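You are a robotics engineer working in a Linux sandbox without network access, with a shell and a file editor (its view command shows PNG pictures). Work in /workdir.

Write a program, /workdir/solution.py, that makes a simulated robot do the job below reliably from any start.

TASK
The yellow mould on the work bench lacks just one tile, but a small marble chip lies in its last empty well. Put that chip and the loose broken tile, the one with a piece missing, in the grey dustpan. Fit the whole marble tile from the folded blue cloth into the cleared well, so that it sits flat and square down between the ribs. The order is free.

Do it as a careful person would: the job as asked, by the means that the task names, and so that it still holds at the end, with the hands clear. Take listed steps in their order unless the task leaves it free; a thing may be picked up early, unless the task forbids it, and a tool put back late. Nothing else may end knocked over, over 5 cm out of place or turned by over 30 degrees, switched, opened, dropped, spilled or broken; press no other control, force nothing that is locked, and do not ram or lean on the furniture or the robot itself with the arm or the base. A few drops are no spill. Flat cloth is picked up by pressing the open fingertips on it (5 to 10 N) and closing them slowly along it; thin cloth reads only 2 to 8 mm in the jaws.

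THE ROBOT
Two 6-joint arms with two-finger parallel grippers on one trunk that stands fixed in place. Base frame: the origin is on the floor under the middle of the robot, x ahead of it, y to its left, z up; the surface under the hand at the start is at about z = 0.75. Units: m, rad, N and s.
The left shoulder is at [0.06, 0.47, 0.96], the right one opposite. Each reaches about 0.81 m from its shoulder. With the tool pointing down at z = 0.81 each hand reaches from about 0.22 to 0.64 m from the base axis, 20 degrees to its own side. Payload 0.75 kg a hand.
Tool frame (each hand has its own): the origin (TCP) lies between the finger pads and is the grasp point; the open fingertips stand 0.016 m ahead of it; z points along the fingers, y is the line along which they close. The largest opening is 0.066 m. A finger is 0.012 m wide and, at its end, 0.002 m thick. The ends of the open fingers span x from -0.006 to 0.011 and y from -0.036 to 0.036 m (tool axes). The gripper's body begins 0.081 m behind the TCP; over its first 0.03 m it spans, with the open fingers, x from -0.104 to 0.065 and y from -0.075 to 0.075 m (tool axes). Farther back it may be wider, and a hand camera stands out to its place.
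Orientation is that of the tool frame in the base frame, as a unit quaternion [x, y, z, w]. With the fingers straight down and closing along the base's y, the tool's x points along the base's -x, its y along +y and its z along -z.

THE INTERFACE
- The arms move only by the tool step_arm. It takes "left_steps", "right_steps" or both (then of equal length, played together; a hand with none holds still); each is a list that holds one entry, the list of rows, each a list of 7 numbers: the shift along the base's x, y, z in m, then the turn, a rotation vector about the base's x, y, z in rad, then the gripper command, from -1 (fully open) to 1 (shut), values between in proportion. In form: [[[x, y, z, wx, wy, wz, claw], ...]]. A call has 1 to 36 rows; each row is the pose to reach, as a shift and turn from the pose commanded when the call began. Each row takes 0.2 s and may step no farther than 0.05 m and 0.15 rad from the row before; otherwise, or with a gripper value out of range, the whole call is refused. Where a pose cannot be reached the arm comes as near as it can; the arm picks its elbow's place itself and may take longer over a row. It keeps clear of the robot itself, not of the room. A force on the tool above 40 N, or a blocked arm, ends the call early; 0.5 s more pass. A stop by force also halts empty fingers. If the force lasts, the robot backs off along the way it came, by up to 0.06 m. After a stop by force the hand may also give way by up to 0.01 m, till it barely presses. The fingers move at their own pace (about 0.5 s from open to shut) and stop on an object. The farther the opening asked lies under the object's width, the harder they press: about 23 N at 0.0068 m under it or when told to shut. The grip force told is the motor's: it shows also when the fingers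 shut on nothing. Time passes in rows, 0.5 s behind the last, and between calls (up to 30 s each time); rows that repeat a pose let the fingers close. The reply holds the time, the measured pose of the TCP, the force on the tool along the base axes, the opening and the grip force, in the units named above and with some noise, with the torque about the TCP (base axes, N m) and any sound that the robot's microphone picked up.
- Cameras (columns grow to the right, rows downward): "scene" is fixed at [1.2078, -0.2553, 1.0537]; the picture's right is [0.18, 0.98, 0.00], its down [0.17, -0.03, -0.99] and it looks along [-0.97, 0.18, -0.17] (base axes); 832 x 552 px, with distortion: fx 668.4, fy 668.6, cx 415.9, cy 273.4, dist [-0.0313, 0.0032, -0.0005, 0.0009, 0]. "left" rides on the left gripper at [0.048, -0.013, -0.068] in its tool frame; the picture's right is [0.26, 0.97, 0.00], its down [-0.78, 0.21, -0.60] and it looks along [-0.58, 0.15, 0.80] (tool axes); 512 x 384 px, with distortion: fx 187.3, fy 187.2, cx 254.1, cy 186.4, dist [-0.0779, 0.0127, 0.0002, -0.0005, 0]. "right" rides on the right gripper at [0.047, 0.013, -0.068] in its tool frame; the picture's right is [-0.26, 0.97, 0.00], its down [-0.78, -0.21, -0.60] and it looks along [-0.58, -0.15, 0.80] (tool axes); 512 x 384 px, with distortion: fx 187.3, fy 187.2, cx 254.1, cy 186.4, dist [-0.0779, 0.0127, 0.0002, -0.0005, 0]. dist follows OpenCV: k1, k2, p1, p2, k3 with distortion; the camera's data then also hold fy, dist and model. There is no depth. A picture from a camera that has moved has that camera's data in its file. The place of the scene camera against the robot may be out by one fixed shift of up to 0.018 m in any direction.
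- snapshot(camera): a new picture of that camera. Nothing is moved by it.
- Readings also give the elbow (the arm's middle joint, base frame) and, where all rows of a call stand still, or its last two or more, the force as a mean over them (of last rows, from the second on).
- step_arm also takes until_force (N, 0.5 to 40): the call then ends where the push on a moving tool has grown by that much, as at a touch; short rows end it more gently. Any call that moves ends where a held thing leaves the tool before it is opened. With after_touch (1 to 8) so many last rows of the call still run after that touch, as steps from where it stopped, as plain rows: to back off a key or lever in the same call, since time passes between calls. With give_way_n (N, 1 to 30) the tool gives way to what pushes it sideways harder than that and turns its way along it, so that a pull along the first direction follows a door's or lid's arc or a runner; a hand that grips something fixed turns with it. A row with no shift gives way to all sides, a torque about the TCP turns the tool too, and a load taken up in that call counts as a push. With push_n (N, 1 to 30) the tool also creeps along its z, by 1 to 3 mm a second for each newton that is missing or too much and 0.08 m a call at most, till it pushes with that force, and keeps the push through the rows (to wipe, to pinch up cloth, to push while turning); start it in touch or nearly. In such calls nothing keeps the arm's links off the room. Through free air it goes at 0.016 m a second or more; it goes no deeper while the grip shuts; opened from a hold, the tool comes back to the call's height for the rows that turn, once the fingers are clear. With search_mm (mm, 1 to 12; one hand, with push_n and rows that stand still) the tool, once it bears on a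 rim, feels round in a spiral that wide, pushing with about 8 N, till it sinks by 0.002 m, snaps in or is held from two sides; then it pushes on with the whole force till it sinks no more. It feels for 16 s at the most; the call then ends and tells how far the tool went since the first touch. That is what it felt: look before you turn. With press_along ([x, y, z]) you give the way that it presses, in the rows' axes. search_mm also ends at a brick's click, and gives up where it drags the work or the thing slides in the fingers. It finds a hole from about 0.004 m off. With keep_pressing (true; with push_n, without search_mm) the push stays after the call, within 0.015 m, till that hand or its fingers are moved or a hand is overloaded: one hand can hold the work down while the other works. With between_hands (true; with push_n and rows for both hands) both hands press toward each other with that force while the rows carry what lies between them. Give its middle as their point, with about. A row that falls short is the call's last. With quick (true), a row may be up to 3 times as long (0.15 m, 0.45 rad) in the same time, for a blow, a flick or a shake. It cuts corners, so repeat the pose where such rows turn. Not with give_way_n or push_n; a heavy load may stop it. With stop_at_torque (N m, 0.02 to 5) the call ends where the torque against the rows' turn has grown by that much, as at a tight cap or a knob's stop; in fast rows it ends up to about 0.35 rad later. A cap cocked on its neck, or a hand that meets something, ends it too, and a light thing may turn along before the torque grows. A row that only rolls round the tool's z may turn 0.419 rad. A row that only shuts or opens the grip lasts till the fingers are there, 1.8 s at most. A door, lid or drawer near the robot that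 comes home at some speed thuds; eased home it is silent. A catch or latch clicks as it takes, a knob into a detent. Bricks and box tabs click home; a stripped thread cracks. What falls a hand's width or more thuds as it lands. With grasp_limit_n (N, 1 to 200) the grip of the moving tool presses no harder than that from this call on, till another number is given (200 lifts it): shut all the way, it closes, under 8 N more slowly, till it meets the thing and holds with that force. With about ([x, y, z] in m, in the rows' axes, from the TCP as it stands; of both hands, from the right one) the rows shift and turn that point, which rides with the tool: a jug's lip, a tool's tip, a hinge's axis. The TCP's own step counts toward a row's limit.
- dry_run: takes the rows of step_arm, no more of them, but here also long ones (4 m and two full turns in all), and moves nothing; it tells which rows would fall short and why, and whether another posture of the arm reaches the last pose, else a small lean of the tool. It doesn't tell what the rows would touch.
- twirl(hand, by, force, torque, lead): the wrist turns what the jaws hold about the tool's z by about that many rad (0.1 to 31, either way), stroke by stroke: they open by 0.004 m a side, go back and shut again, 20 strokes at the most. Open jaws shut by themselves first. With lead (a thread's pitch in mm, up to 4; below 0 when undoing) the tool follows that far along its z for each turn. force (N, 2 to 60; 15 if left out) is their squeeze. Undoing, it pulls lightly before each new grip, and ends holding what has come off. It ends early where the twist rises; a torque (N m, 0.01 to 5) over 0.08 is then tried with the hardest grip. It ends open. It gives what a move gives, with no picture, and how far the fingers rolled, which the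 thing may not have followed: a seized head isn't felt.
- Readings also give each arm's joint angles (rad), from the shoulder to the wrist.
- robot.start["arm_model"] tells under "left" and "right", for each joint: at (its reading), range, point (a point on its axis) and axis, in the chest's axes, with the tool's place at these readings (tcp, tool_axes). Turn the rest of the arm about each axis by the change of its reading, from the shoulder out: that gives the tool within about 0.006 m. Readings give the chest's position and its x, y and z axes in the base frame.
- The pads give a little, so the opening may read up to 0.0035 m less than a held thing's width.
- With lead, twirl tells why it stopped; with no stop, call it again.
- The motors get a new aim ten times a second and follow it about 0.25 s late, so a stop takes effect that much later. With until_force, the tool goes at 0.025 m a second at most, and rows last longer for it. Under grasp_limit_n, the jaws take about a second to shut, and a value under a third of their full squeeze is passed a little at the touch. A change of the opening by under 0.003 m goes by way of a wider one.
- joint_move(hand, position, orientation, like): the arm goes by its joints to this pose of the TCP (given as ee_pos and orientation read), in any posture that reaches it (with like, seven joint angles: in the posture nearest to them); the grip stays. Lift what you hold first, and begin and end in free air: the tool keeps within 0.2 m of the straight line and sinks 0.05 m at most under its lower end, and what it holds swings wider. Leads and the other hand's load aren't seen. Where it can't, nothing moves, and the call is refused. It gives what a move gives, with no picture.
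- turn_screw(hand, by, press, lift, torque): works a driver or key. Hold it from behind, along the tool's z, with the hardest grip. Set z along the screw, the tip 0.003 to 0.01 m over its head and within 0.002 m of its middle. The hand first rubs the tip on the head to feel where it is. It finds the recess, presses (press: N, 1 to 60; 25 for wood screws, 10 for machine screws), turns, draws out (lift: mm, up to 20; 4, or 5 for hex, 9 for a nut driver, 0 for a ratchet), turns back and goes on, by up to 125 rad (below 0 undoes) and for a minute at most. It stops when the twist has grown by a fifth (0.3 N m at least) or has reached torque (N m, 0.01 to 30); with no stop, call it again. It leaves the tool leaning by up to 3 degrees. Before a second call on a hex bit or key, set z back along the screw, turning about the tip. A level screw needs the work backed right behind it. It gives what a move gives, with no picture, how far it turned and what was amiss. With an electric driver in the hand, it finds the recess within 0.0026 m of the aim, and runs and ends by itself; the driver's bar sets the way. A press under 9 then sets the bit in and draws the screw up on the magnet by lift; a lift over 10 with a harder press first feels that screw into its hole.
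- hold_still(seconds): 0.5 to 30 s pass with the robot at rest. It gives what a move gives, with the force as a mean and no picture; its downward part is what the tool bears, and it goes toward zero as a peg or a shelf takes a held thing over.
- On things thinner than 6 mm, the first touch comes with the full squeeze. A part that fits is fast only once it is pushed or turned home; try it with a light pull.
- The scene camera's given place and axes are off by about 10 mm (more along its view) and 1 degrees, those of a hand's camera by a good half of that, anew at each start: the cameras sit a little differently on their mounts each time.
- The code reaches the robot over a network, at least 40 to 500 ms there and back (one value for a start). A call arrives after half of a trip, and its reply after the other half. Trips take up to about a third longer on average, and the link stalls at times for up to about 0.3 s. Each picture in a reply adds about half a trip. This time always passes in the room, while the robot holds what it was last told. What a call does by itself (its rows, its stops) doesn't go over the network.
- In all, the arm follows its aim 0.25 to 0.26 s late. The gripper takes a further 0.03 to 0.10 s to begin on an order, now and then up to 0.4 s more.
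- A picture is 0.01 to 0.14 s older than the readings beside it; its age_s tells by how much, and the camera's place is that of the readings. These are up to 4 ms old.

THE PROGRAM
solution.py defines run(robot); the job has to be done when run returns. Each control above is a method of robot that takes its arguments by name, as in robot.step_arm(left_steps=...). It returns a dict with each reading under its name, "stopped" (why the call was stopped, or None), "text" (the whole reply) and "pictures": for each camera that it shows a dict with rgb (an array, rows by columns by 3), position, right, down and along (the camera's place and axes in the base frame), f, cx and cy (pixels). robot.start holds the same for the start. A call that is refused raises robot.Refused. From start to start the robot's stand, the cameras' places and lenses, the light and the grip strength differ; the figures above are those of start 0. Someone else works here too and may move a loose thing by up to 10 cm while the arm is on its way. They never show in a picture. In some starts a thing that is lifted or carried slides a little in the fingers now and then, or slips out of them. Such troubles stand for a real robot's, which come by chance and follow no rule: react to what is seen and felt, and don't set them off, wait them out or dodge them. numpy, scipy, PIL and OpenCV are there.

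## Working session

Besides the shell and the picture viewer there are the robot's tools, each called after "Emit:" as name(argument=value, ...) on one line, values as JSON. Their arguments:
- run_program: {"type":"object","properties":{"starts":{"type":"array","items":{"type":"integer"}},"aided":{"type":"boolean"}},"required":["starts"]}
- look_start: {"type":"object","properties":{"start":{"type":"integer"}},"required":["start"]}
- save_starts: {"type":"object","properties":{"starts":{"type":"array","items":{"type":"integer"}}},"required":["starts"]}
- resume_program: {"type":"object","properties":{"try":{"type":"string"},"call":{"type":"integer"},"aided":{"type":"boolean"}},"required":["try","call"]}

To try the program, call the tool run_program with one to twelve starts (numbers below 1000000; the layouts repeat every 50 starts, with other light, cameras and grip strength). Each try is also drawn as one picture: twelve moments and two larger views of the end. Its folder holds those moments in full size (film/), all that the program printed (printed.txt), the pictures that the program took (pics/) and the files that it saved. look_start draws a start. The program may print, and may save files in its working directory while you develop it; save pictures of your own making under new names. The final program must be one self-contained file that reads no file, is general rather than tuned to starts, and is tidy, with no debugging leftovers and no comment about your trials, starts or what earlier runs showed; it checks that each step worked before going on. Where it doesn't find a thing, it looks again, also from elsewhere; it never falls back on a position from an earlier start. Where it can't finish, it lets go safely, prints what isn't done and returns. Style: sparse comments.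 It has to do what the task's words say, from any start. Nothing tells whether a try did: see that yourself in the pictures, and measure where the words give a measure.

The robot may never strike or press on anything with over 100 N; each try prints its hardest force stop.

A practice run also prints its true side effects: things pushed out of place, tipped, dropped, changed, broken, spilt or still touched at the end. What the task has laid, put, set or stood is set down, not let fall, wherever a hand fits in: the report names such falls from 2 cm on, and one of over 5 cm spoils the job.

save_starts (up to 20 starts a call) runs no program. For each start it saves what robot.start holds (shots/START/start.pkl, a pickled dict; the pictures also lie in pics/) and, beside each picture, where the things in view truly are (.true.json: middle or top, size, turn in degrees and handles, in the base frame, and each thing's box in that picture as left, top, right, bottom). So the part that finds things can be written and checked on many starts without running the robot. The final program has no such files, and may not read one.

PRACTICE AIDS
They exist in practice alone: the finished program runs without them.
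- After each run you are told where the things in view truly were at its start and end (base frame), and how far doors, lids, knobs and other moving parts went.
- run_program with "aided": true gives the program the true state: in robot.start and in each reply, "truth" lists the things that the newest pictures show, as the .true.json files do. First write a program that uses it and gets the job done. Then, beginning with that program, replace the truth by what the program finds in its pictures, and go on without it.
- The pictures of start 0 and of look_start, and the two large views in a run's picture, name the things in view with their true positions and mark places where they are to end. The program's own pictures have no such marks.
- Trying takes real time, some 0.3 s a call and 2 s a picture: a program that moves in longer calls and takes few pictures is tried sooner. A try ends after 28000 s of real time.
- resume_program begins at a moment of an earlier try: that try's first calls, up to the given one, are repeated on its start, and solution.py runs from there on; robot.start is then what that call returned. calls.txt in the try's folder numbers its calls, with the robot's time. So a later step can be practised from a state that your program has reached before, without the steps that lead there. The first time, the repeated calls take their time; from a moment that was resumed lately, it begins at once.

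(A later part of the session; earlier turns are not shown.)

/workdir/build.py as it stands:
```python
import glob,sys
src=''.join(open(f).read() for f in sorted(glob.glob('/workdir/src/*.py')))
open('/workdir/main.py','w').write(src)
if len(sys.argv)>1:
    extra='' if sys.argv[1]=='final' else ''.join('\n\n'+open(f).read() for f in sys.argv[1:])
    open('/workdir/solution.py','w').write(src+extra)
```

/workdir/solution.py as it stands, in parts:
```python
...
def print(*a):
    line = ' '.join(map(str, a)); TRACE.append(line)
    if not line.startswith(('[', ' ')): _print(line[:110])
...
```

Emit:
run_program(starts=[29,44,45,46], aided=true)

```text
start 29: the program ran to its end; ended at 190 s after 122 calls; force stops 0; side effects: none; picture: runs/030_start29/film.png
truly, at the start (base frame, m): broken tile middle [0.295, 0.175, 0.753], turned -90.0 degrees; dustpan top [0.42, 0.28, 0.755], turned 0.0 degrees; marble chip middle [0.327, -0.032, 0.755], turned -90.0 degrees; marble tile middle [0.35, -0.41, 0.773], turned -90.0 degrees; first row third well top [0.327, -0.032, 0.753], turned 90.0 degrees; marble tile middle [0.327, -0.134, 0.756], turned -90.0 degrees; marble tile middle [0.327, -0.083, 0.756], turned -90.0 degrees; marble tile middle [0.378, -0.134, 0.756], turned -90.0 degrees; marble tile middle [0.379, -0.083, 0.756], turned 180.0 degrees; marble tile middle [0.43, -0.134, 0.756], turned 180.0 degrees; marble tile middle [0.378, -0.032, 0.756], turned -90.0 degrees; marble tile middle [0.429, -0.083, 0.756], turned -90.0 degrees; marble tile middle [0.327, 0.121, 0.756], turned 180.0 degrees; marble tile middle [0.327, 0.07, 0.756], turned 90.0 degrees; marble tile middle [0.429, -0.032, 0.756], turned -90.0 degrees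; marble tile middle [0.328, 0.019, 0.756], turned -90.0 degrees
truly, at the end (base frame, m): broken tile middle [0.439, 0.297, 0.757], turned -115.0 degrees; dustpan top [0.42, 0.28, 0.755], turned 0.0 degrees; marble chip middle [0.431, 0.232, 0.756], turned -20.0 degrees; marble tile middle [0.328, -0.033, 0.756], turned -90.0 degrees; first row third well top [0.328, -0.033, 0.753], turned 90.0 degrees; folded cleaning cloth middle [0.35, -0.44, 0.76], turned -90.0 degrees; dustpan middle [0.382, 0.28, 0.782], turned 0.0 degrees; kitchen scale tare button middle [0.534, -0.305, 0.769], slid to -0.0 (shut 0.0, open 0.002); marble tile middle [0.328, -0.134, 0.756], turned -90.0 degrees; marble tile middle [0.379, -0.134, 0.756], turned -90.0 degrees; marble tile middle [0.328, 0.121, 0.756], turned -180.0 degrees; marble tile middle [0.43, -0.134, 0.756], turned -180.0 degrees; marble tile middle [0.379, 0.12, 0.756], turned 90.0 degrees; marble tile middle [0.43, 0.12, 0.756], turned 0.0 degrees; marble tile middle [0.481, -0.134, 0.756], turned -180.0 degrees; marble tile middle [0.328, -0.083, 0.756], turned -90.0 degrees
truly, parts that move: kitchen scale tare button slides from 0 (shut) to 2 (open) mm: -0 at the start, -0 to -0 on the way, -0 at the end

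start 44: the program ran to its end; ended at 198 s after 122 calls; force stops 0; side effects: none; picture: runs/030_start44/film.png
truly, at the start (base frame, m): broken tile middle [0.345, 0.175, 0.753], turned -90.0 degrees; dustpan top [0.47, 0.28, 0.755], turned 0.0 degrees; marble chip middle [0.377, -0.032, 0.755], turned -90.0 degrees; marble tile middle [0.4, -0.41, 0.773], turned -90.0 degrees; first row third well top [0.377, -0.032, 0.753], turned 90.0 degrees; marble tile middle [0.377, -0.134, 0.756], turned -90.0 degrees; marble tile middle [0.428, -0.134, 0.756], turned -90.0 degrees; marble tile middle [0.377, 0.121, 0.756], turned 180.0 degrees; marble tile middle [0.377, -0.083, 0.756], turned -90.0 degrees; marble tile middle [0.377, 0.07, 0.756], turned 90.0 degrees; marble tile middle [0.429, -0.083, 0.756], turned -180.0 degrees; marble tile middle [0.48, -0.134, 0.756], turned 180.0 degrees; marble tile middle [0.428, 0.121, 0.756], turned 90.0 degrees; marble tile middle [0.429, 0.07, 0.756], turned 90.0 degrees; marble tile middle [0.479, -0.083, 0.756], turned -90.0 degrees; marble tile middle [0.377, 0.019, 0.756], turned -90.0 degrees
truly, at the end (base frame, m): broken tile middle [0.486, 0.295, 0.757], turned -110.0 degrees; dustpan top [0.469, 0.277, 0.755], turned 0.0 degrees; marble chip middle [0.475, 0.228, 0.756], turned -15.0 degrees; marble tile middle [0.377, -0.033, 0.756], turned -90.0 degrees; first row third well top [0.377, -0.033, 0.753], turned 90.0 degrees; folded cleaning cloth middle [0.4, -0.44, 0.76], turned -90.0 degrees; dustpan middle [0.431, 0.277, 0.782], turned 0.0 degrees; marble tile middle [0.378, -0.135, 0.756], turned -90.0 degrees; marble tile middle [0.429, -0.135, 0.756], turned -90.0 degrees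; kitchen scale tare button middle [0.584, -0.305, 0.769], slid to -0.0 (shut 0.0, open 0.002); marble tile middle [0.377, 0.12, 0.756], turned -180.0 degrees; marble tile middle [0.428, 0.12, 0.756], turned 90.0 degrees; marble tile middle [0.48, -0.135, 0.756], turned -180.0 degrees; marble tile middle [0.378, -0.085, 0.756], turned -90.0 degrees; marble tile middle [0.479, 0.12, 0.756], turned 0.0 degrees; marble tile middle [0.429, -0.084, 0.756], turned -180.0 degrees
truly, parts that move: kitchen scale tare button slides from 0 (shut) to 2 (open) mm: -0 at the start, -0 to -0 on the way, -0 at the end

start 45: the program ran to its end; ended at 216 s after 122 calls; force stops 0; side effects: none; picture: runs/030_start45/film.png
truly, at the start (base frame, m): broken tile middle [0.345, 0.125, 0.753], turned -90.0 degrees; dustpan top [0.47, 0.23, 0.755], turned 0.0 degrees; marble chip middle [0.377, -0.082, 0.755], turned -90.0 degrees; marble tile middle [0.4, -0.46, 0.773], turned -90.0 degrees; first row third well top [0.377, -0.082, 0.753], turned 90.0 degrees; marble tile middle [0.377, 0.071, 0.756], turned 180.0 degrees; marble tile middle [0.428, 0.071, 0.756], turned 90.0 degrees; marble tile middle [0.377, 0.02, 0.756], turned 90.0 degrees; marble tile middle [0.429, 0.02, 0.756], turned 90.0 degrees; marble tile middle [0.377, -0.184, 0.756], turned -90.0 degrees; marble tile middle [0.428, -0.184, 0.756], turned -90.0 degrees; marble tile middle [0.48, 0.071, 0.756], turned 0.0 degrees; marble tile middle [0.377, -0.031, 0.756], turned -90.0 degrees; marble tile middle [0.377, -0.133, 0.756], turned -90.0 degrees; marble tile middle [0.428, -0.133, 0.756], turned 180.0 degrees; marble tile middle [0.48, -0.184, 0.756], turned 180.0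 degrees
truly, at the end (base frame, m): broken tile middle [0.49, 0.244, 0.757], turned -117.0 degrees; dustpan top [0.47, 0.23, 0.755], turned 0.0 degrees; marble chip middle [0.478, 0.184, 0.756], turned -12.0 degrees; marble tile middle [0.377, -0.082, 0.756], turned -90.0 degrees; first row third well top [0.377, -0.082, 0.753], turned 90.0 degrees; folded cleaning cloth middle [0.4, -0.49, 0.76], turned -90.0 degrees; marble tile middle [0.377, -0.184, 0.756], turned -90.0 degrees; dustpan middle [0.432, 0.23, 0.782], turned 0.0 degrees; marble tile middle [0.428, -0.184, 0.756], turned -90.0 degrees; marble tile middle [0.48, -0.184, 0.756], turned 180.0 degrees; marble tile middle [0.377, -0.133, 0.756], turned -90.0 degrees; kitchen scale tare button middle [0.584, -0.355, 0.769], slid to -0.0 (shut 0.0, open 0.002); marble tile middle [0.428, -0.133, 0.756], turned 180.0 degrees; marble tile middle [0.53, -0.184, 0.756], turned 180.0 degrees; marble tile middle [0.479, -0.133, 0.756], turned -90.0 degrees; marble tile middle [0.428, -0.082, 0.756], turned -90.0 degrees
truly, parts that move: kitchen scale tare button slides from 0 (shut) to 2 (open) mm: -0 at the start, -0 to -0 on the way, -0 at the end
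broken tile: the left arm stopped: stopped in row 5 (left hand): the held thing left the tool; the commanded p

start 46: the program ran to its end; ended at 203 s after 109 calls; force stops 0; side effects: none; picture: runs/030_start46/film.png
truly, at the start (base frame, m): broken tile middle [0.345, 0.175, 0.753], turned -90.0 degrees; dustpan top [0.47, 0.28, 0.755], turned 0.0 degrees; marble chip middle [0.377, -0.032, 0.755], turned -90.0 degrees; marble tile middle [0.4, -0.41, 0.773], turned -90.0 degrees; first row third well top [0.377, -0.032, 0.753], turned 90.0 degrees; marble tile middle [0.377, -0.134, 0.756], turned -90.0 degrees; marble tile middle [0.377, -0.083, 0.756], turned -90.0 degrees; marble tile middle [0.428, -0.134, 0.756], turned -90.0 degrees; marble tile middle [0.429, -0.083, 0.756], turned 180.0 degrees; marble tile middle [0.377, 0.121, 0.756], turned 180.0 degrees; marble tile middle [0.377, 0.07, 0.756], turned 90.0 degrees; marble tile middle [0.428, -0.032, 0.756], turned -90.0 degrees; marble tile middle [0.428, 0.121, 0.756], turned 90.0 degrees; marble tile middle [0.48, -0.134, 0.756], turned 180.0 degrees; marble tile middle [0.479, -0.083, 0.756], turned -90.0 degrees; marble tile middle [0.378, 0.019, 0.756], turned -90.0 degrees
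truly, at the end (base frame, m): broken tile middle [0.491, 0.297, 0.757], turned -112.0 degrees; dustpan top [0.471, 0.281, 0.755], turned 0.0 degrees; marble chip middle [0.482, 0.23, 0.756], turned -17.0 degrees; marble tile middle [0.377, -0.032, 0.756], turned -90.0 degrees; first row third well top [0.377, -0.032, 0.753], turned 90.0 degrees; folded cleaning cloth middle [0.4, -0.439, 0.76], turned -90.0 degrees; dustpan middle [0.433, 0.281, 0.782], turned 0.0 degrees; marble tile middle [0.377, -0.134, 0.756], turned -90.0 degrees; marble tile middle [0.428, -0.134, 0.756], turned -90.0 degrees; kitchen scale tare button middle [0.584, -0.305, 0.769], slid to -0.0 (shut 0.0, open 0.002); marble tile middle [0.377, 0.121, 0.756], turned 180.0 degrees; marble tile middle [0.48, -0.134, 0.756], turned 180.0 degrees; marble tile middle [0.428, 0.121, 0.756], turned 90.0 degrees; marble tile middle [0.377, -0.083, 0.756], turned -90.0 degrees; marble tile middle [0.429, -0.083, 0.756], turned 180.0 degrees; marble tile middle [0.48, 0.121, 0.756], turned 0.0 degrees
truly, parts that move: kitchen scale tare button slides from 0 (shut) to 2 (open) mm: -0 at the start, -0 to -0 on the way, -0 at the end
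```

```bash
cd /workdir; for n in 29 44 45 46; do grep -h "pick\|carry\|nudge" runs/030_start$n/trace.txt | tr '\n' ' '; tail -1 runs/030_start$n/trace.txt; done; cat runs/030_start45/trace.txt | head -12; python3 build.py final && python3 -c "import solution" && grep -n "print(\|open(\|truth\|pickle" solution.py; grep -n "#" solution.py; wc -l solution.py
```

```text
[8] pick broken tile w 47.3 F 9.2 claw 1.00 [8] carry w 47.3 F 9.7 [14] pick chip w 7.8 F 7.0 claw 1.00 [14] carry w 7.8 F 7.8 [27] pick tile w 47.3 F 9.7 claw 1.00 [27] carry w 47.3 F 10.0 [32] nudge done [33] find [-0.3 -0.4  0.9] yaw -0.0 tilt [-0.1  0.2]
[9] pick broken tile w 47.8 F 9.3 claw 1.00 [9] carry w 47.8 F 9.5 [15] pick chip w 7.5 F 9.5 claw 1.00 [15] carry w 7.5 F 9.0 [27] pick tile w 47.3 F 10.1 claw 1.00 [27] carry w 47.3 F 10.2 [32] nudge done [35] nudge done [36] find [-0.2 -0.3  0.6] yaw -0.1 tilt [-0.5 -0.2]
[12] pick broken tile w 47.4 F 9.5 claw 1.00 [12] carry w 47.4 F 9.5 [18] pick chip w 7.0 F 10.0 claw 1.00 [18] carry w 7.0 F 9.7 [31] pick tile w 47.4 F 10.0 claw 1.00 [31] carry w 47.4 F 10.2 [34] find [ 0.2 -0.1  0.9] yaw -0.1 tilt [-0.  -0.3]
[9] pick broken tile w 47.4 F 10.3 claw 1.00 [9] carry w 47.4 F 10.0 [15] pick chip w 7.7 F 9.3 claw 1.00 [15] carry w 7.7 F 9.9 [27] pick tile w 47.4 F 9.8 claw 1.00 [27] carry w 47.4 F 10.0 [30] find [-0.2  0.2  0.7] yaw 0.2 tilt [-0.1 -0.3]
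[7] locate broken tile [-163.9  185.5   -8. ] 1440 False tilt [0. 0.]
      true [-159.5  181.5   -5. ] -90.0 0
broken tile: the left arm stopped: stopped in row 5 (left hand): the held thing left the tool; the commanded pose is now the measured one
   at [-173.2  184.8   30.3] w 0.0
[11] locate broken tile [-163.9  185.3   -8. ] 1445 False tilt [0. 0.]
      true [-159.5  181.5   -5. ] -88.0 0
[12] pick broken tile w 47.4 F 9.5 claw 1.00
[12] carry w 47.4 F 9.5
[15] locate broken tile [-18.9 307.7  -3. ] 1627 False tilt [0. 0.]
      true [-14.5 300.5  -1. ] -117.0 0
[17] locate chip [-127.7  -25.2   -5. ] 59 False tilt [0. 0.]
      true [-127.5  -25.5   -3. ] -90.0 0
1431:            print(f"{name}: {trouble}")
1441:                print(f"{name}: {trouble}")
1466:        print(f"Given up: {trouble}")
1469:            print(f"Not done: the {kind} is not in the dustpan.")
1471:        print("Not done: the whole tile does not sit in the well.")
17:# Sizes of the things (m). The mould's frame lies in the plane of its rib tops.
23:# The gripper, in its tool frame. A finger's outline has y counted from its pad.
29:# The least bend of the elbow: in a straighter arm, joint friction reads as a large force.
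366:# Views for the calibration: the point looked at (y toward the arm's side), the distance and a turn of the hand.
535:        # On a thin thing the force limit may not take effect, so the opening is set instead.
649:# The dustpan's frame: origin in the middle of its floor, x toward its lip.
936:# Ways to come down round a piece: a cost, the jaws' slack and the fingers' distance from other things.
984:        return None  # under the dustpan's handle
1015:        away[0] = max(away[0], 0.0)  # never toward the bench's edge
1127:# Where the scrap is laid, in the dustpan's frame.
1129:# Where to look for a thing: a shift from its last place, and the distance.
1471 solution.py
```

```bash
cd /workdir && python3 build.py final && wc -l solution.py && python3 -c "import solution; print('ok')" && md5sum solution.py && ls runs | tail -5
```

```text
1471 solution.py
ok
6114617e762eb464598c9a2c750eed4d  solution.py
029_start42
030_start29
030_start44
030_start45
030_start46
```

```bash
cd /workdir && sed -n 1,520p solution.py
```

```text
"""Clear the mould's last well, bin the scrap and fit the whole tile.

The mould's grid serves as a calibration target: it tells where the hand
cameras truly are. Every grasp and the fit itself are steered by those cameras.
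"""
from contextlib import contextmanager
from functools import partial
from itertools import product

import cv2
import numpy as np
from numpy.linalg import inv, norm
from scipy.ndimage import gaussian_filter1d, map_coordinates
from scipy.optimize import least_squares, minimize
from scipy.spatial.transform import Rotation

# Sizes of the things (m). The mould's frame lies in the plane of its rib tops.
PITCH, CELLS, WELL, RIM = 0.051, 6, 0.049, 0.010
RIB_HEIGHT, WELL_DEPTH = 0.008, 0.005
TILE, THICK = 0.048, 0.006
BENCH_GUESS = 0.75

# The gripper, in its tool frame. A finger's outline has y counted from its pad.
OPEN = 0.066
TIP = np.array([0.003, 0.0, 0.016])
FINGER = np.array([[0.01176, 0.011, -0.005], [0.00815, 0.00022, 0.01647],
                   [-0.00181, -0.00011, 0.01553], [-0.01516, 0.00357, -0.02]])
JOINTS = [0, 1, 3, 4, 5, 6]
# The least bend of the elbow: in a straighter arm, joint friction reads as a large force.
ELBOW_BEND = 0.95


class Trouble(Exception):
    pass


class OutOfReach(Trouble):
    pass


def rot(vector):
    return cv2.Rodrigues(np.array(vector, float))[0]


def rotvec(matrix):
    return Rotation.from_matrix(matrix[:3, :3]).as_rotvec()


def pose(turn=np.eye(3), place=(0, 0, 0)):
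    T = np.eye(4)
    T[:3, :3], T[:3, 3] = turn, place
    return T


def shift(x=0.0, y=0.0, z=0.0):
    return pose(place=(x, y, z))


def level(place, yaw):
    return pose(rot([0, 0, yaw]), place)


def twist(d):
    return pose(rot(d[3:]), d[:3])


def untwist(T):
    return np.r_[T[:3, 3], rotvec(T)]


def apply(T, points):
    return np.asarray(points, float) @ T[:3, :3].T + T[:3, 3]


def between(A, B, t):
    turn = rot(t * rotvec(B[:3, :3] @ A[:3, :3].T)) @ A[:3, :3]
    return pose(turn, A[:3, 3] + t * (B[:3, 3] - A[:3, 3]))


def yaw_of(T):
    return np.arctan2(T[1, 0], T[0, 0])


def wrap(angle, period=2 * np.pi):
    return (angle + period / 2) % period - period / 2


def pointing_down(tip, yaw=0.0, lean=0.0):
    """Tool pose with its fingertips at `tip`; they lean toward the heading `yaw`."""
    turn = rot([0, 0, yaw]) @ rot([0, -lean, 0]) @ np.diag([-1.0, 1.0, -1.0])
    return pose(turn, np.asarray(tip) - turn @ TIP)


class Chain:
    """Kinematics of one arm, as its motors tell them."""

    def __init__(self, start, side):
        model = start["arm_model"][side]
        chest = pose(Rotation.from_matrix(np.array(start["chest axes"]).T).as_matrix(), start["chest position"])
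        axes = np.array(model["axis"])[JOINTS] @ chest[:3, :3].T
        self.axes = axes / norm(axes, axis=1)[:, None]
        self.points = apply(chest, np.array(model["point"])[JOINTS])
        self.zero = np.array(model["at"])[JOINTS]
        self.limits = np.array(model["range"])[JOINTS]
        self.home = chest @ pose(Rotation.from_matrix(np.array(model["tool_axes"]).T).as_matrix(), model["tcp"])
        tool, _, points = self.links(np.array([0, 0, ELBOW_BEND, 0, 0, 0]))
        self.wrist, self.stretch = apply(inv(tool), points[4]), norm(points[4] - points[1])

    def links(self, q):
        R, p, axes, points = np.eye(3), np.zeros(3), [], []
        for axis, point, angle in zip(self.axes, self.points, q - self.zero):
            axes.append(R @ axis)
            points.append(R @ point + p)
            R = R @ rot(axis * angle)
            p = points[-1] - R @ point
        return pose(R, p) @ self.home, np.array(axes), np.array(points)

    def forward(self, q):
        return self.links(q)[0]

    def inverse(self, goal, q):
        """Joint angles near q that give the pose, or None."""
        q = np.array(q, float)
        for _ in range(40):
            T, axes, points = self.links(q)
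            error = np.r_[goal[:3, 3] - T[:3, 3], rotvec(goal[:3, :3] @ T[:3, :3].T)]
            if np.abs(error).max() < 1e-6:
                return q
            J = np.vstack([np.cross(axes, T[:3, 3] - points).T, axes.T])
            step = np.linalg.solve(J.T @ J + 1e-6 * np.eye(6), J.T @ error)
            q = np.clip(q + step * min(1.0, 0.3 / np.abs(step).max()), *self.limits.T)
        return None


class View:
    """One picture; `T` is the best estimate of where its camera stood."""

    def __init__(self, picture):
        self.rgb = np.asarray(picture["rgb"], np.float32)
        self.focal = np.array([picture["f"], picture.get("fy", picture["f"])])
        self.centre = np.array([picture["cx"], picture["cy"]])
        self.dist = np.array(picture.get("dist", np.zeros(5)), float)
        axes = np.array([picture["right"], picture["down"], picture["along"]]).T
        self.told = pose(Rotation.from_matrix(axes).as_matrix(), picture["position"])
        self.T = self.told
        self.clear = np.ones(self.rgb.shape[:2], np.float32)

    def pixel(self, Q):
        z = np.maximum(Q[..., 2], 1e-4)
        x, y = Q[..., 0] / z, Q[..., 1] / z
        r2 = np.minimum(x * x + y * y, 30.0)
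        k1, k2, p1, p2, k3 = self.dist
        gain = 1 + r2 * (k1 + r2 * (k2 + r2 * k3))
        u = np.stack([x * gain + 2 * p1 * x * y + p2 * (r2 + 2 * x * x),
                      y * gain + p1 * (r2 + 2 * y * y) + 2 * p2 * x * y], -1)
        return np.clip(u * self.focal + self.centre, -1e4, 1e4)

    def project(self, points):
        return self.pixel(apply(inv(self.T), points))

    def at_height(self, points, z):
        """Where the lines of sight through the points cross that height."""
        eye = self.T[:3, 3]
        rays = points - eye
        return eye + rays * (z - eye[2]) / rays[..., 2:]

    def sees(self, u):
        return map_coordinates(self.clear, [u[..., 1], u[..., 0]], order=1) > 0.99

    def lines(self, X, points, directions):
        """Pixels and picture normals of points on the lines of a model at X (camera frame)."""
        u = self.pixel(apply(X, points))
        d = self.pixel(apply(X, points + 1e-4 * directions)) - u
        d /= norm(d, axis=1)[:, None] + 1e-12
        return u, np.c_[-d[:, 1], d[:, 0]]

    def align(self, X, points, found, normals, weights, scale, prior):
        """Robust fit of X to the lines found. Gives X, residuals and the information matrix."""
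        X0, spread = prior
        for _ in range(4):
            u = self.pixel(apply(X, points))
            residual = ((found - u) * normals).sum(1)
            J = np.stack([((self.pixel(apply(X @ twist(e), points)) - u) * normals).sum(1) / 1e-5
                          for e in 1e-5 * np.eye(6)], 1)
            JW = J.T * (weights / (1 + (residual / scale) ** 2) ** 2)
            info = JW @ J
            X = X @ twist(np.linalg.solve(info + np.diag(spread ** -2.0),
                                          JW @ residual + untwist(inv(X) @ X0) / spread ** 2))
        return X, ((found - self.pixel(apply(X, points))) * normals).sum(1), info


class Plan:
    """A picture redrawn as seen from straight above the plane z = 0 of `frame`."""

    def __init__(self, view, frame, half, step):
        self.frame, self.step = frame, step
        self.count = np.round(np.broadcast_to(half, 2) / step).astype(int)
        self.x, self.y = np.meshgrid(*[np.arange(-n, n + 1) * step for n in self.count], indexing="ij")
        self.points = apply(frame, np.stack([self.x, self.y, np.zeros_like(self.x)], -1))
        u = view.project(self.points).astype(np.float32)
        self.rgb = cv2.remap(view.rgb, u[..., 0], u[..., 1], cv2.INTER_LINEAR)
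        self.seen = cv2.remap(view.clear, u[..., 0], u[..., 1], cv2.INTER_LINEAR) > 0.99

    def place(self, row, column):
        local = np.stack([row - self.count[0], column - self.count[1], np.zeros_like(row)], -1)
        return apply(self.frame, local * self.step)


def sample(image, u):
    return map_coordinates(image, [u[..., 1], u[..., 0]], order=1, mode="nearest")


def profiles(image, u, normals, offsets):
    along = np.c_[normals[:, 1], -normals[:, 0]]
    path = u[:, None] + offsets[None, :, None] * normals[:, None]
    return sum(sample(image, path + k * along[:, None]) for k in (-1, 0, 1)) / 3


def peaks(response, offsets):
    k = np.clip(response.argmax(1), 1, len(offsets) - 2)
    a, b, c = (response[np.arange(len(k)), k + d] for d in (-1, 0, 1))
    fine = np.clip(0.5 * (a - c) / np.minimum(a - 2 * b + c, -1e-6), -1, 1)
    return offsets[k] + fine * (offsets[1] - offsets[0]), np.where((b >= a) & (b >= c), b, 0.0)


def finger_lines(width):
    """Points along the outlines of both fingers; their picture normals point outward."""
    points, directions = [], []
    for side in (1, -1):
        corners = (FINGER + [0, width / 2, 0]) * [1, side, 1]
        for k, ts in enumerate((np.linspace(0, 0.88, 12), np.linspace(0.2, 0.8, 7), np.linspace(0.08, 1, 16))):
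            edge = corners[k + 1] - corners[k]
            points.append(corners[k] + ts[:, None] * edge)
            directions.append(np.tile(side * edge / norm(edge), (len(ts), 1)))
    return np.vstack(points), np.vstack(directions)


def find_mount(views, nominal, width):
    """Where the camera sits on the hand, from the fingers' outline in the mean of some pictures."""
    view = views[0]
    grey = np.mean([v.rgb.mean(2) for v in views], 0)
    soft = cv2.GaussianBlur(np.log(grey + 20), (0, 0), 1.5)
    points, directions = finger_lines(width)
    normals = view.lines(inv(nominal), points, directions)[1]
    grid = np.mgrid[-0.024:0.0241:0.0015, -0.015:0.0151:0.0015, -0.018:0.0181:0.003].reshape(3, -1).T
    u = view.pixel(apply(inv(nominal), points[None] - grid[:, None]))
    contrast = np.minimum(sample(soft, u + 3 * normals) - sample(soft, u - 3 * normals), 0.8)
    X = inv(shift(*grid[contrast.mean(1).argmax()]) @ nominal)
    prior = inv(nominal), np.array([0.04] * 3 + [0.012] * 3)
    for reach in (6, 4, 2, 2):
        u, normals = view.lines(X, points, directions)
        offsets = np.arange(-reach, reach + 0.01, 0.25)
        offset, step = peaks(4 * gaussian_filter1d(profiles(grey, u, normals, offsets), 3, order=1), offsets)
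        X, residual, _ = view.align(X, points, u + offset[:, None] * normals, normals, step > 3, reach / 3, prior)
    return inv(X) if np.mean((step > 3) & (np.abs(residual) < 0.7)) > 0.7 else None


def mask_fingers(view, mount, width):
    outline = np.vstack([[[0.027, 0.075, -0.045], [0.023, 0.042, -0.03], [0.0138, 0.017, -0.017]],
                         FINGER, [[-0.027, 0.005, -0.05], [-0.03, 0.004, -0.08], [0.0, 0.06, -0.075]]])
    ts = np.linspace(0, 1, 8, endpoint=False)[:, None]
    outline = np.vstack([a + ts * (b - a) for a, b in zip(outline, np.roll(outline, -1, 0))])
    hidden = np.zeros(view.clear.shape, np.uint8)
    for side in (1, -1):
        u = view.pixel(apply(inv(mount), (outline + [0, width / 2, 0]) * [1, side, 1]))
        cv2.fillPoly(hidden, [np.round(u).astype(np.int32)], 1)
    view.clear = 1 - cv2.dilate(hidden, np.ones((5, 5), np.uint8)).astype(np.float32)


def grid_lines(offsets, along):
    points, directions = [], []
    for offset in offsets:
        for axis in (0, 1):
            p = np.zeros((len(along), 3))
            p[:, axis], p[:, 1 - axis] = offset, along
            points.append(p)
            directions.append(np.tile(np.eye(3)[1 - axis], (len(along), 1)))
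    return np.vstack(points), np.vstack(directions)


CENTRES = (np.arange(CELLS) - (CELLS - 1) / 2) * PITCH
INNER = CENTRES[-1] + WELL / 2
RIBS = grid_lines(CENTRES[1:] - PITCH / 2, (CENTRES[:, None] + np.linspace(-0.02, 0.02, 9)).ravel())
RIMS = grid_lines([-INNER - RIM / 2, INNER + RIM / 2], np.linspace(-INNER, INNER, 30))


def seen_steeply(X):
    eye = inv(X)[:3, 3]
    return eye[2] > 0.4 * norm(RIBS[0] - eye, axis=1)


def ribs_due(view, X):
    """How many points on the ribs ought to show, with the mould at X in the camera frame."""
    return np.sum(view.sees(view.pixel(apply(X, RIBS[0]))) & seen_steeply(X))


def fit_ribs(view, X, reaches):
    """Refine the mould's pose in the camera frame. Gives it, the ribs' count and the information."""
    warm = view.rgb[..., 0] - 0.6 * view.rgb[..., 2]
    points, directions = RIBS
    prior = X, np.array([0.05] * 3 + [0.2] * 3)
    rows, steep = np.arange(len(points)), seen_steeply(X)
    for reach in reaches:
        u, normals = view.lines(X, points, directions)
        beside = view.pixel(apply(X, points + 0.001 * np.cross(directions, [0, 0, 1])))
        size = np.abs(((beside - u) * normals).sum(1))
        offsets = np.arange(-reach - 5, reach + 5.01, 0.5)
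        profile = gaussian_filter1d(profiles(warm, u, normals, offsets), 1.4)
        gap = np.clip(np.round(3 + 2.6 * size), 4, 10).astype(int)[:, None]
        middle = np.arange(10, len(offsets) - 10)[None]
        before, after = profile[rows[:, None], middle - gap], profile[rows[:, None], middle + gap]
        ridge = profile[:, 10:-10] - (before + after) / 2
        offset, height = peaks(ridge, offsets[10:-10])
        height -= np.abs(before - after)[rows, ridge.argmax(1)] / 2
        found = u + offset[:, None] * normals
        good = view.sees(found + 3 * normals) & view.sees(found - 3 * normals) & (height > 8) & (size > 0.15) & steep
        weights = good * np.minimum(height / 25, 1)
        X, residual, info = view.align(X, points, found, normals, weights, max(0.6, reach / 2.5), prior)
    count = np.sum(good & (np.abs(residual) < 0.7))
    return X, count if count > 0.7 * good.sum() else 0, info


def rim_contrast(view, X):
    """How much more orange the rim's supposed place is than what lies beside it."""
    points, directions = RIMS
    across = 0.016 * np.cross(directions, [0, 0, 1])
    spots = [view.pixel(apply(X, points + k * across)) for k in (0, -1, 1)]
    on, a, b = (sample(view.rgb[..., 0] - view.rgb[..., 2], u) for u in spots)
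    seen = view.sees(spots[0])
    return np.clip(on - np.maximum(a, b), -40, 40)[seen].sum() / max(seen.sum(), 15)


def find_mould(view, height):
    """Search the whole bench. Gives the mould's pose in the camera frame, or None."""
    step = 0.004
    plan = Plan(view, shift(0.55, 0, height), (0.5, 0.75), step)
    orange = np.clip(plan.rgb[..., 0] - plan.rgb[..., 2], -20, 110) * plan.seen
    orange = cv2.GaussianBlur(orange, (0, 0), 2)
    x, y = np.mgrid[-56:57, -56:57] * step
    guesses = []
    for yaw in np.radians(np.arange(-44, 45, 4)):
        c, s = np.cos(yaw), np.sin(yaw)
        out = np.maximum(np.abs(c * x + s * y), np.abs(c * y - s * x)) - INNER
        rim, near = (out > 0) & (out < RIM), (out > -0.035) & (out < 0)
        far = (out > RIM) & (out < 0.03)
        shape = rim / rim.sum() - 0.75 * near / near.sum() - 0.25 * far / far.sum()
        score = cv2.filter2D(orange, -1, shape.astype(np.float32), borderType=cv2.BORDER_CONSTANT)
        guesses.append((score.max(), level(plan.points.reshape(-1, 3)[score.argmax()], yaw)))
    guesses.sort(key=lambda g: -g[0])
    rng = np.random.default_rng(0)
    for attempt in range(24):
        X = inv(view.T) @ guesses[attempt % 3][1] @ twist(rng.normal(0, [0.006] * 3 + [0.04] * 3) * (attempt > 0))
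        X, count, _ = fit_ribs(view, X, (10, 8, 6, 4, 3, 2))
        if count < 80:
            continue
        steps = [X @ shift(i * PITCH, j * PITCH) for i in (-1, 0, 1) for j in (-1, 0, 1)]
        X, count, _ = fit_ribs(view, max(steps, key=lambda Y: rim_contrast(view, Y)), (3, 2))
        if count >= 80 and rim_contrast(view, X) > 12:
            return X
    return None


SAFE_HEIGHT = 0.085
LIGHT_GRIP, NO_LIMIT = 8, 200
LEANS = np.radians(np.arange(0, 46, 3))
# Views for the calibration: the point looked at (y toward the arm's side), the distance and a turn of the hand.
SURVEY = [(-0.08, 0.12, 0.2, 0.5), (-0.08, 0.27, 0.19, -0.4), (-0.15, 0.2, 0.13, -0.3),
          (-0.11, 0.11, 0.11, 0.8), (-0.01, 0.1, 0.1, 0.0), (-0.11, 0.02, 0.11, -0.3)]


class Hand:
    """One arm, steered in the mould's frame by where its tool truly is."""

    def __init__(self, robot, side):
        self.robot, self.side = robot, side
        self.sign = 1 if side == "left" else -1
        self.chain = Chain(robot.start, side)
        self.read(robot.start)
        self.told_mounts = [inv(self.told) @ View(robot.start["pictures"][side]).told]
        self.nominal = self.mount = self.told_mounts[0]
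        self.model = np.zeros(14)
        self.fix = np.eye(4)
        self.sightings = []
        self.white, self.oriented = None, False
        self.claw, self.limit, self.held = -1.0, NO_LIMIT, 0.0
        self.way = np.ones(6)
        self.trim = np.zeros(6)
        self.anchor()

    def read(self, reply):
        turn = Rotation.from_quat(reply[self.side + "_orientation"]).as_matrix()
        self.told = pose(turn, reply[self.side + "_ee_pos"])
        angles = np.array(reply[self.side + "_joint angles"])[JOINTS]
        q = self.chain.inverse(self.told, angles)
        self.q = angles if q is None else q
        self.width, self.squeeze = reply[self.side + "_gripper_width"], reply[self.side + "_finger_force"]

    def parts(self, model):
        """The base in the mould's frame, the joints' zero errors and the camera on the hand."""
        return level(model[:3], model[3]), np.r_[0, model[4:8], 0], twist(model[8:]) @ self.nominal

    def camera(self, q, model=None):
        base, errors, camera = self.parts(self.model if model is None else model)
        return base @ self.chain.forward(q + errors) @ camera

    @property
    def tool(self):
        return self.camera(self.q) @ self.fix @ inv(self.mount)

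    @property
    def tip(self):
        return apply(self.tool, TIP)

    @property
    def holds(self):
        return self.width > 0.6 * self.held > 0 and self.squeeze > 1

    @property
    def shoulder(self):
        return apply(self.parts(self.model)[0], self.chain.points[1])

    def angles(self, tool, near=None):
        base, errors, camera = self.parts(self.model)
        goal = inv(base) @ tool @ self.mount @ inv(camera @ self.fix)
        q = self.chain.inverse(goal, (self.q if near is None else near) + errors)
        return None if q is None else q - errors

    def reaches(self, tool):
        if norm(apply(tool, self.chain.wrist) - self.shoulder) > self.chain.stretch + 0.012:
            return False
        q = self.angles(tool)
        if q is None or q[2] < ELBOW_BEND or q[4] < 0.15:
            return False
        return np.all((q > self.chain.limits[:, 0] + 0.04) & (q < self.chain.limits[:, 1] - 0.04))

    def lead(self, q, way):
        """How far each joint's aim has to lie ahead of it, against weight and friction."""
        tool, axes, points = self.chain.links(q)
        radial = np.cross(axes[1], [0, 0, 1])
        reach, overhang = (points[4] - points[1]) @ radial, (tool[:3, 3] - points[4]) @ radial
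        sag = np.array([0, 0.057 * reach + 0.03 * overhang - 0.003, 0.007, 0, 0, 0])
        friction = np.array([0.0025, 0.007 + 0.029 * reach, 0.005, 0.0028, 0.003, 0.003])
        return way * friction - sag + self.trim

    def anchor(self):
        """Send an absolute pose, so that the commanded pose is known. Needs free air."""
        self.way = np.ones(6)
        self.aim = self.q + self.lead(self.q, 0 * self.way)
        T = self.chain.forward(self.aim)
        self.read(self.robot.joint_move(hand=self.side, position=T[:3, 3].tolist(),
                                        orientation=Rotation.from_matrix(T[:3, :3]).as_quat().tolist(),
                                        like=np.insert(self.aim, 2, 0.0).tolist()))

    def send(self, aims):
        for first in range(0, len(aims), 36):
            origin = self.chain.forward(self.aim)
            rows = []
            for aim in aims[first:first + 36]:
                T = self.chain.forward(aim)
                row = np.r_[T[:3, 3] - origin[:3, 3], rotvec(T[:3, :3] @ origin[:3, :3].T), self.claw]
                rows.append(row.tolist())
            reply = self.robot.step_arm(**{self.side + "_steps": [rows]}, grasp_limit_n=self.limit)
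            self.read(reply)
            self.aim = aim
            if reply["stopped"]:
                self.back_off()
                raise Trouble(f"the {self.side} arm stopped: {reply['stopped']}")
            if self.held and not self.holds:
                raise Trouble(f"the {self.side} hand has lost its load")

    def back_off(self):
        rows = [[0, 0, z, 0, 0, 0, self.claw] for z in (0.012, 0.024, 0.033)]
        self.read(self.robot.step_arm(**{self.side + "_steps": [rows]}))
        self.anchor()

    def follow(self, tools, speed=0.02, free=True):
        """Go through the tool poses, at most `speed` m a row. `free`: nothing is touched at the end."""
        path, last = [self.q], self.tool
        for tool in tools:
            span = max(norm(tool[:3, 3] - last[:3, 3]), 0.2 * norm(rotvec(inv(last) @ tool)))
            count = max(1, int(np.ceil(span / speed)))
            for k in range(1, count + 1):
                q = self.angles(between(last, tool, k / count), path[-1])
                if q is not None:
                    path.append(q)
            if q is None:
                raise OutOfReach(f"the {self.side} arm can't get there")
            last = tool
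        aims, way, turned = [self.aim], self.way, self.q
        driven = np.zeros(6, bool)
        for before, q in zip(path, path[1:]):
            moves = (np.abs(q - turned) > 0.0007) | (driven & ((q - turned) * way > 0))
            new = np.where(moves, np.sign(q - turned), way)
            driven, turned = driven | moves, np.where(moves, q, turned)
            stops = [before, q] if len(aims) == 1 or new[1] != way[1] else [q]
            way = new
            for stop in stops:
                aim, start = np.where(driven, stop + self.lead(stop, way), aims[-1]), aims[-1]
                jump = untwist(inv(self.chain.forward(start)) @ self.chain.forward(aim))
                count = int(max(norm(jump[:3]) / 0.04, norm(jump[3:]) / 0.13)) + 1
                aims += [start + (aim - start) * k / count for k in range(1, count + 1)]
        self.way = way
        self.send(aims[1:] + aims[-1:])
        miss = path[-1] - self.q
        if norm(self.tool[:3, 3] - last[:3, 3]) > 0.02:
            self.back_off()
            raise Trouble(f"the {self.side} arm fell short")
        if free:
            self.trim = np.clip(self.trim + 0.3 * miss * driven, -0.015, 0.015)

    def settle(self, tool, tolerance, speed=0.01, tries=6):
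        """Go to the pose and correct till the fingertips are within `tolerance` (m) of it."""
        corners = TIP + [[0, 0, 0], [0.02, 0.024, 0], [-0.02, -0.024, 0]]
        for _ in range(tries):
            self.follow([tool], speed)
            if np.abs(apply(self.tool, corners) - apply(tool, corners)).max() < tolerance:
                return True
        return False

    def travel(self, tool):
```

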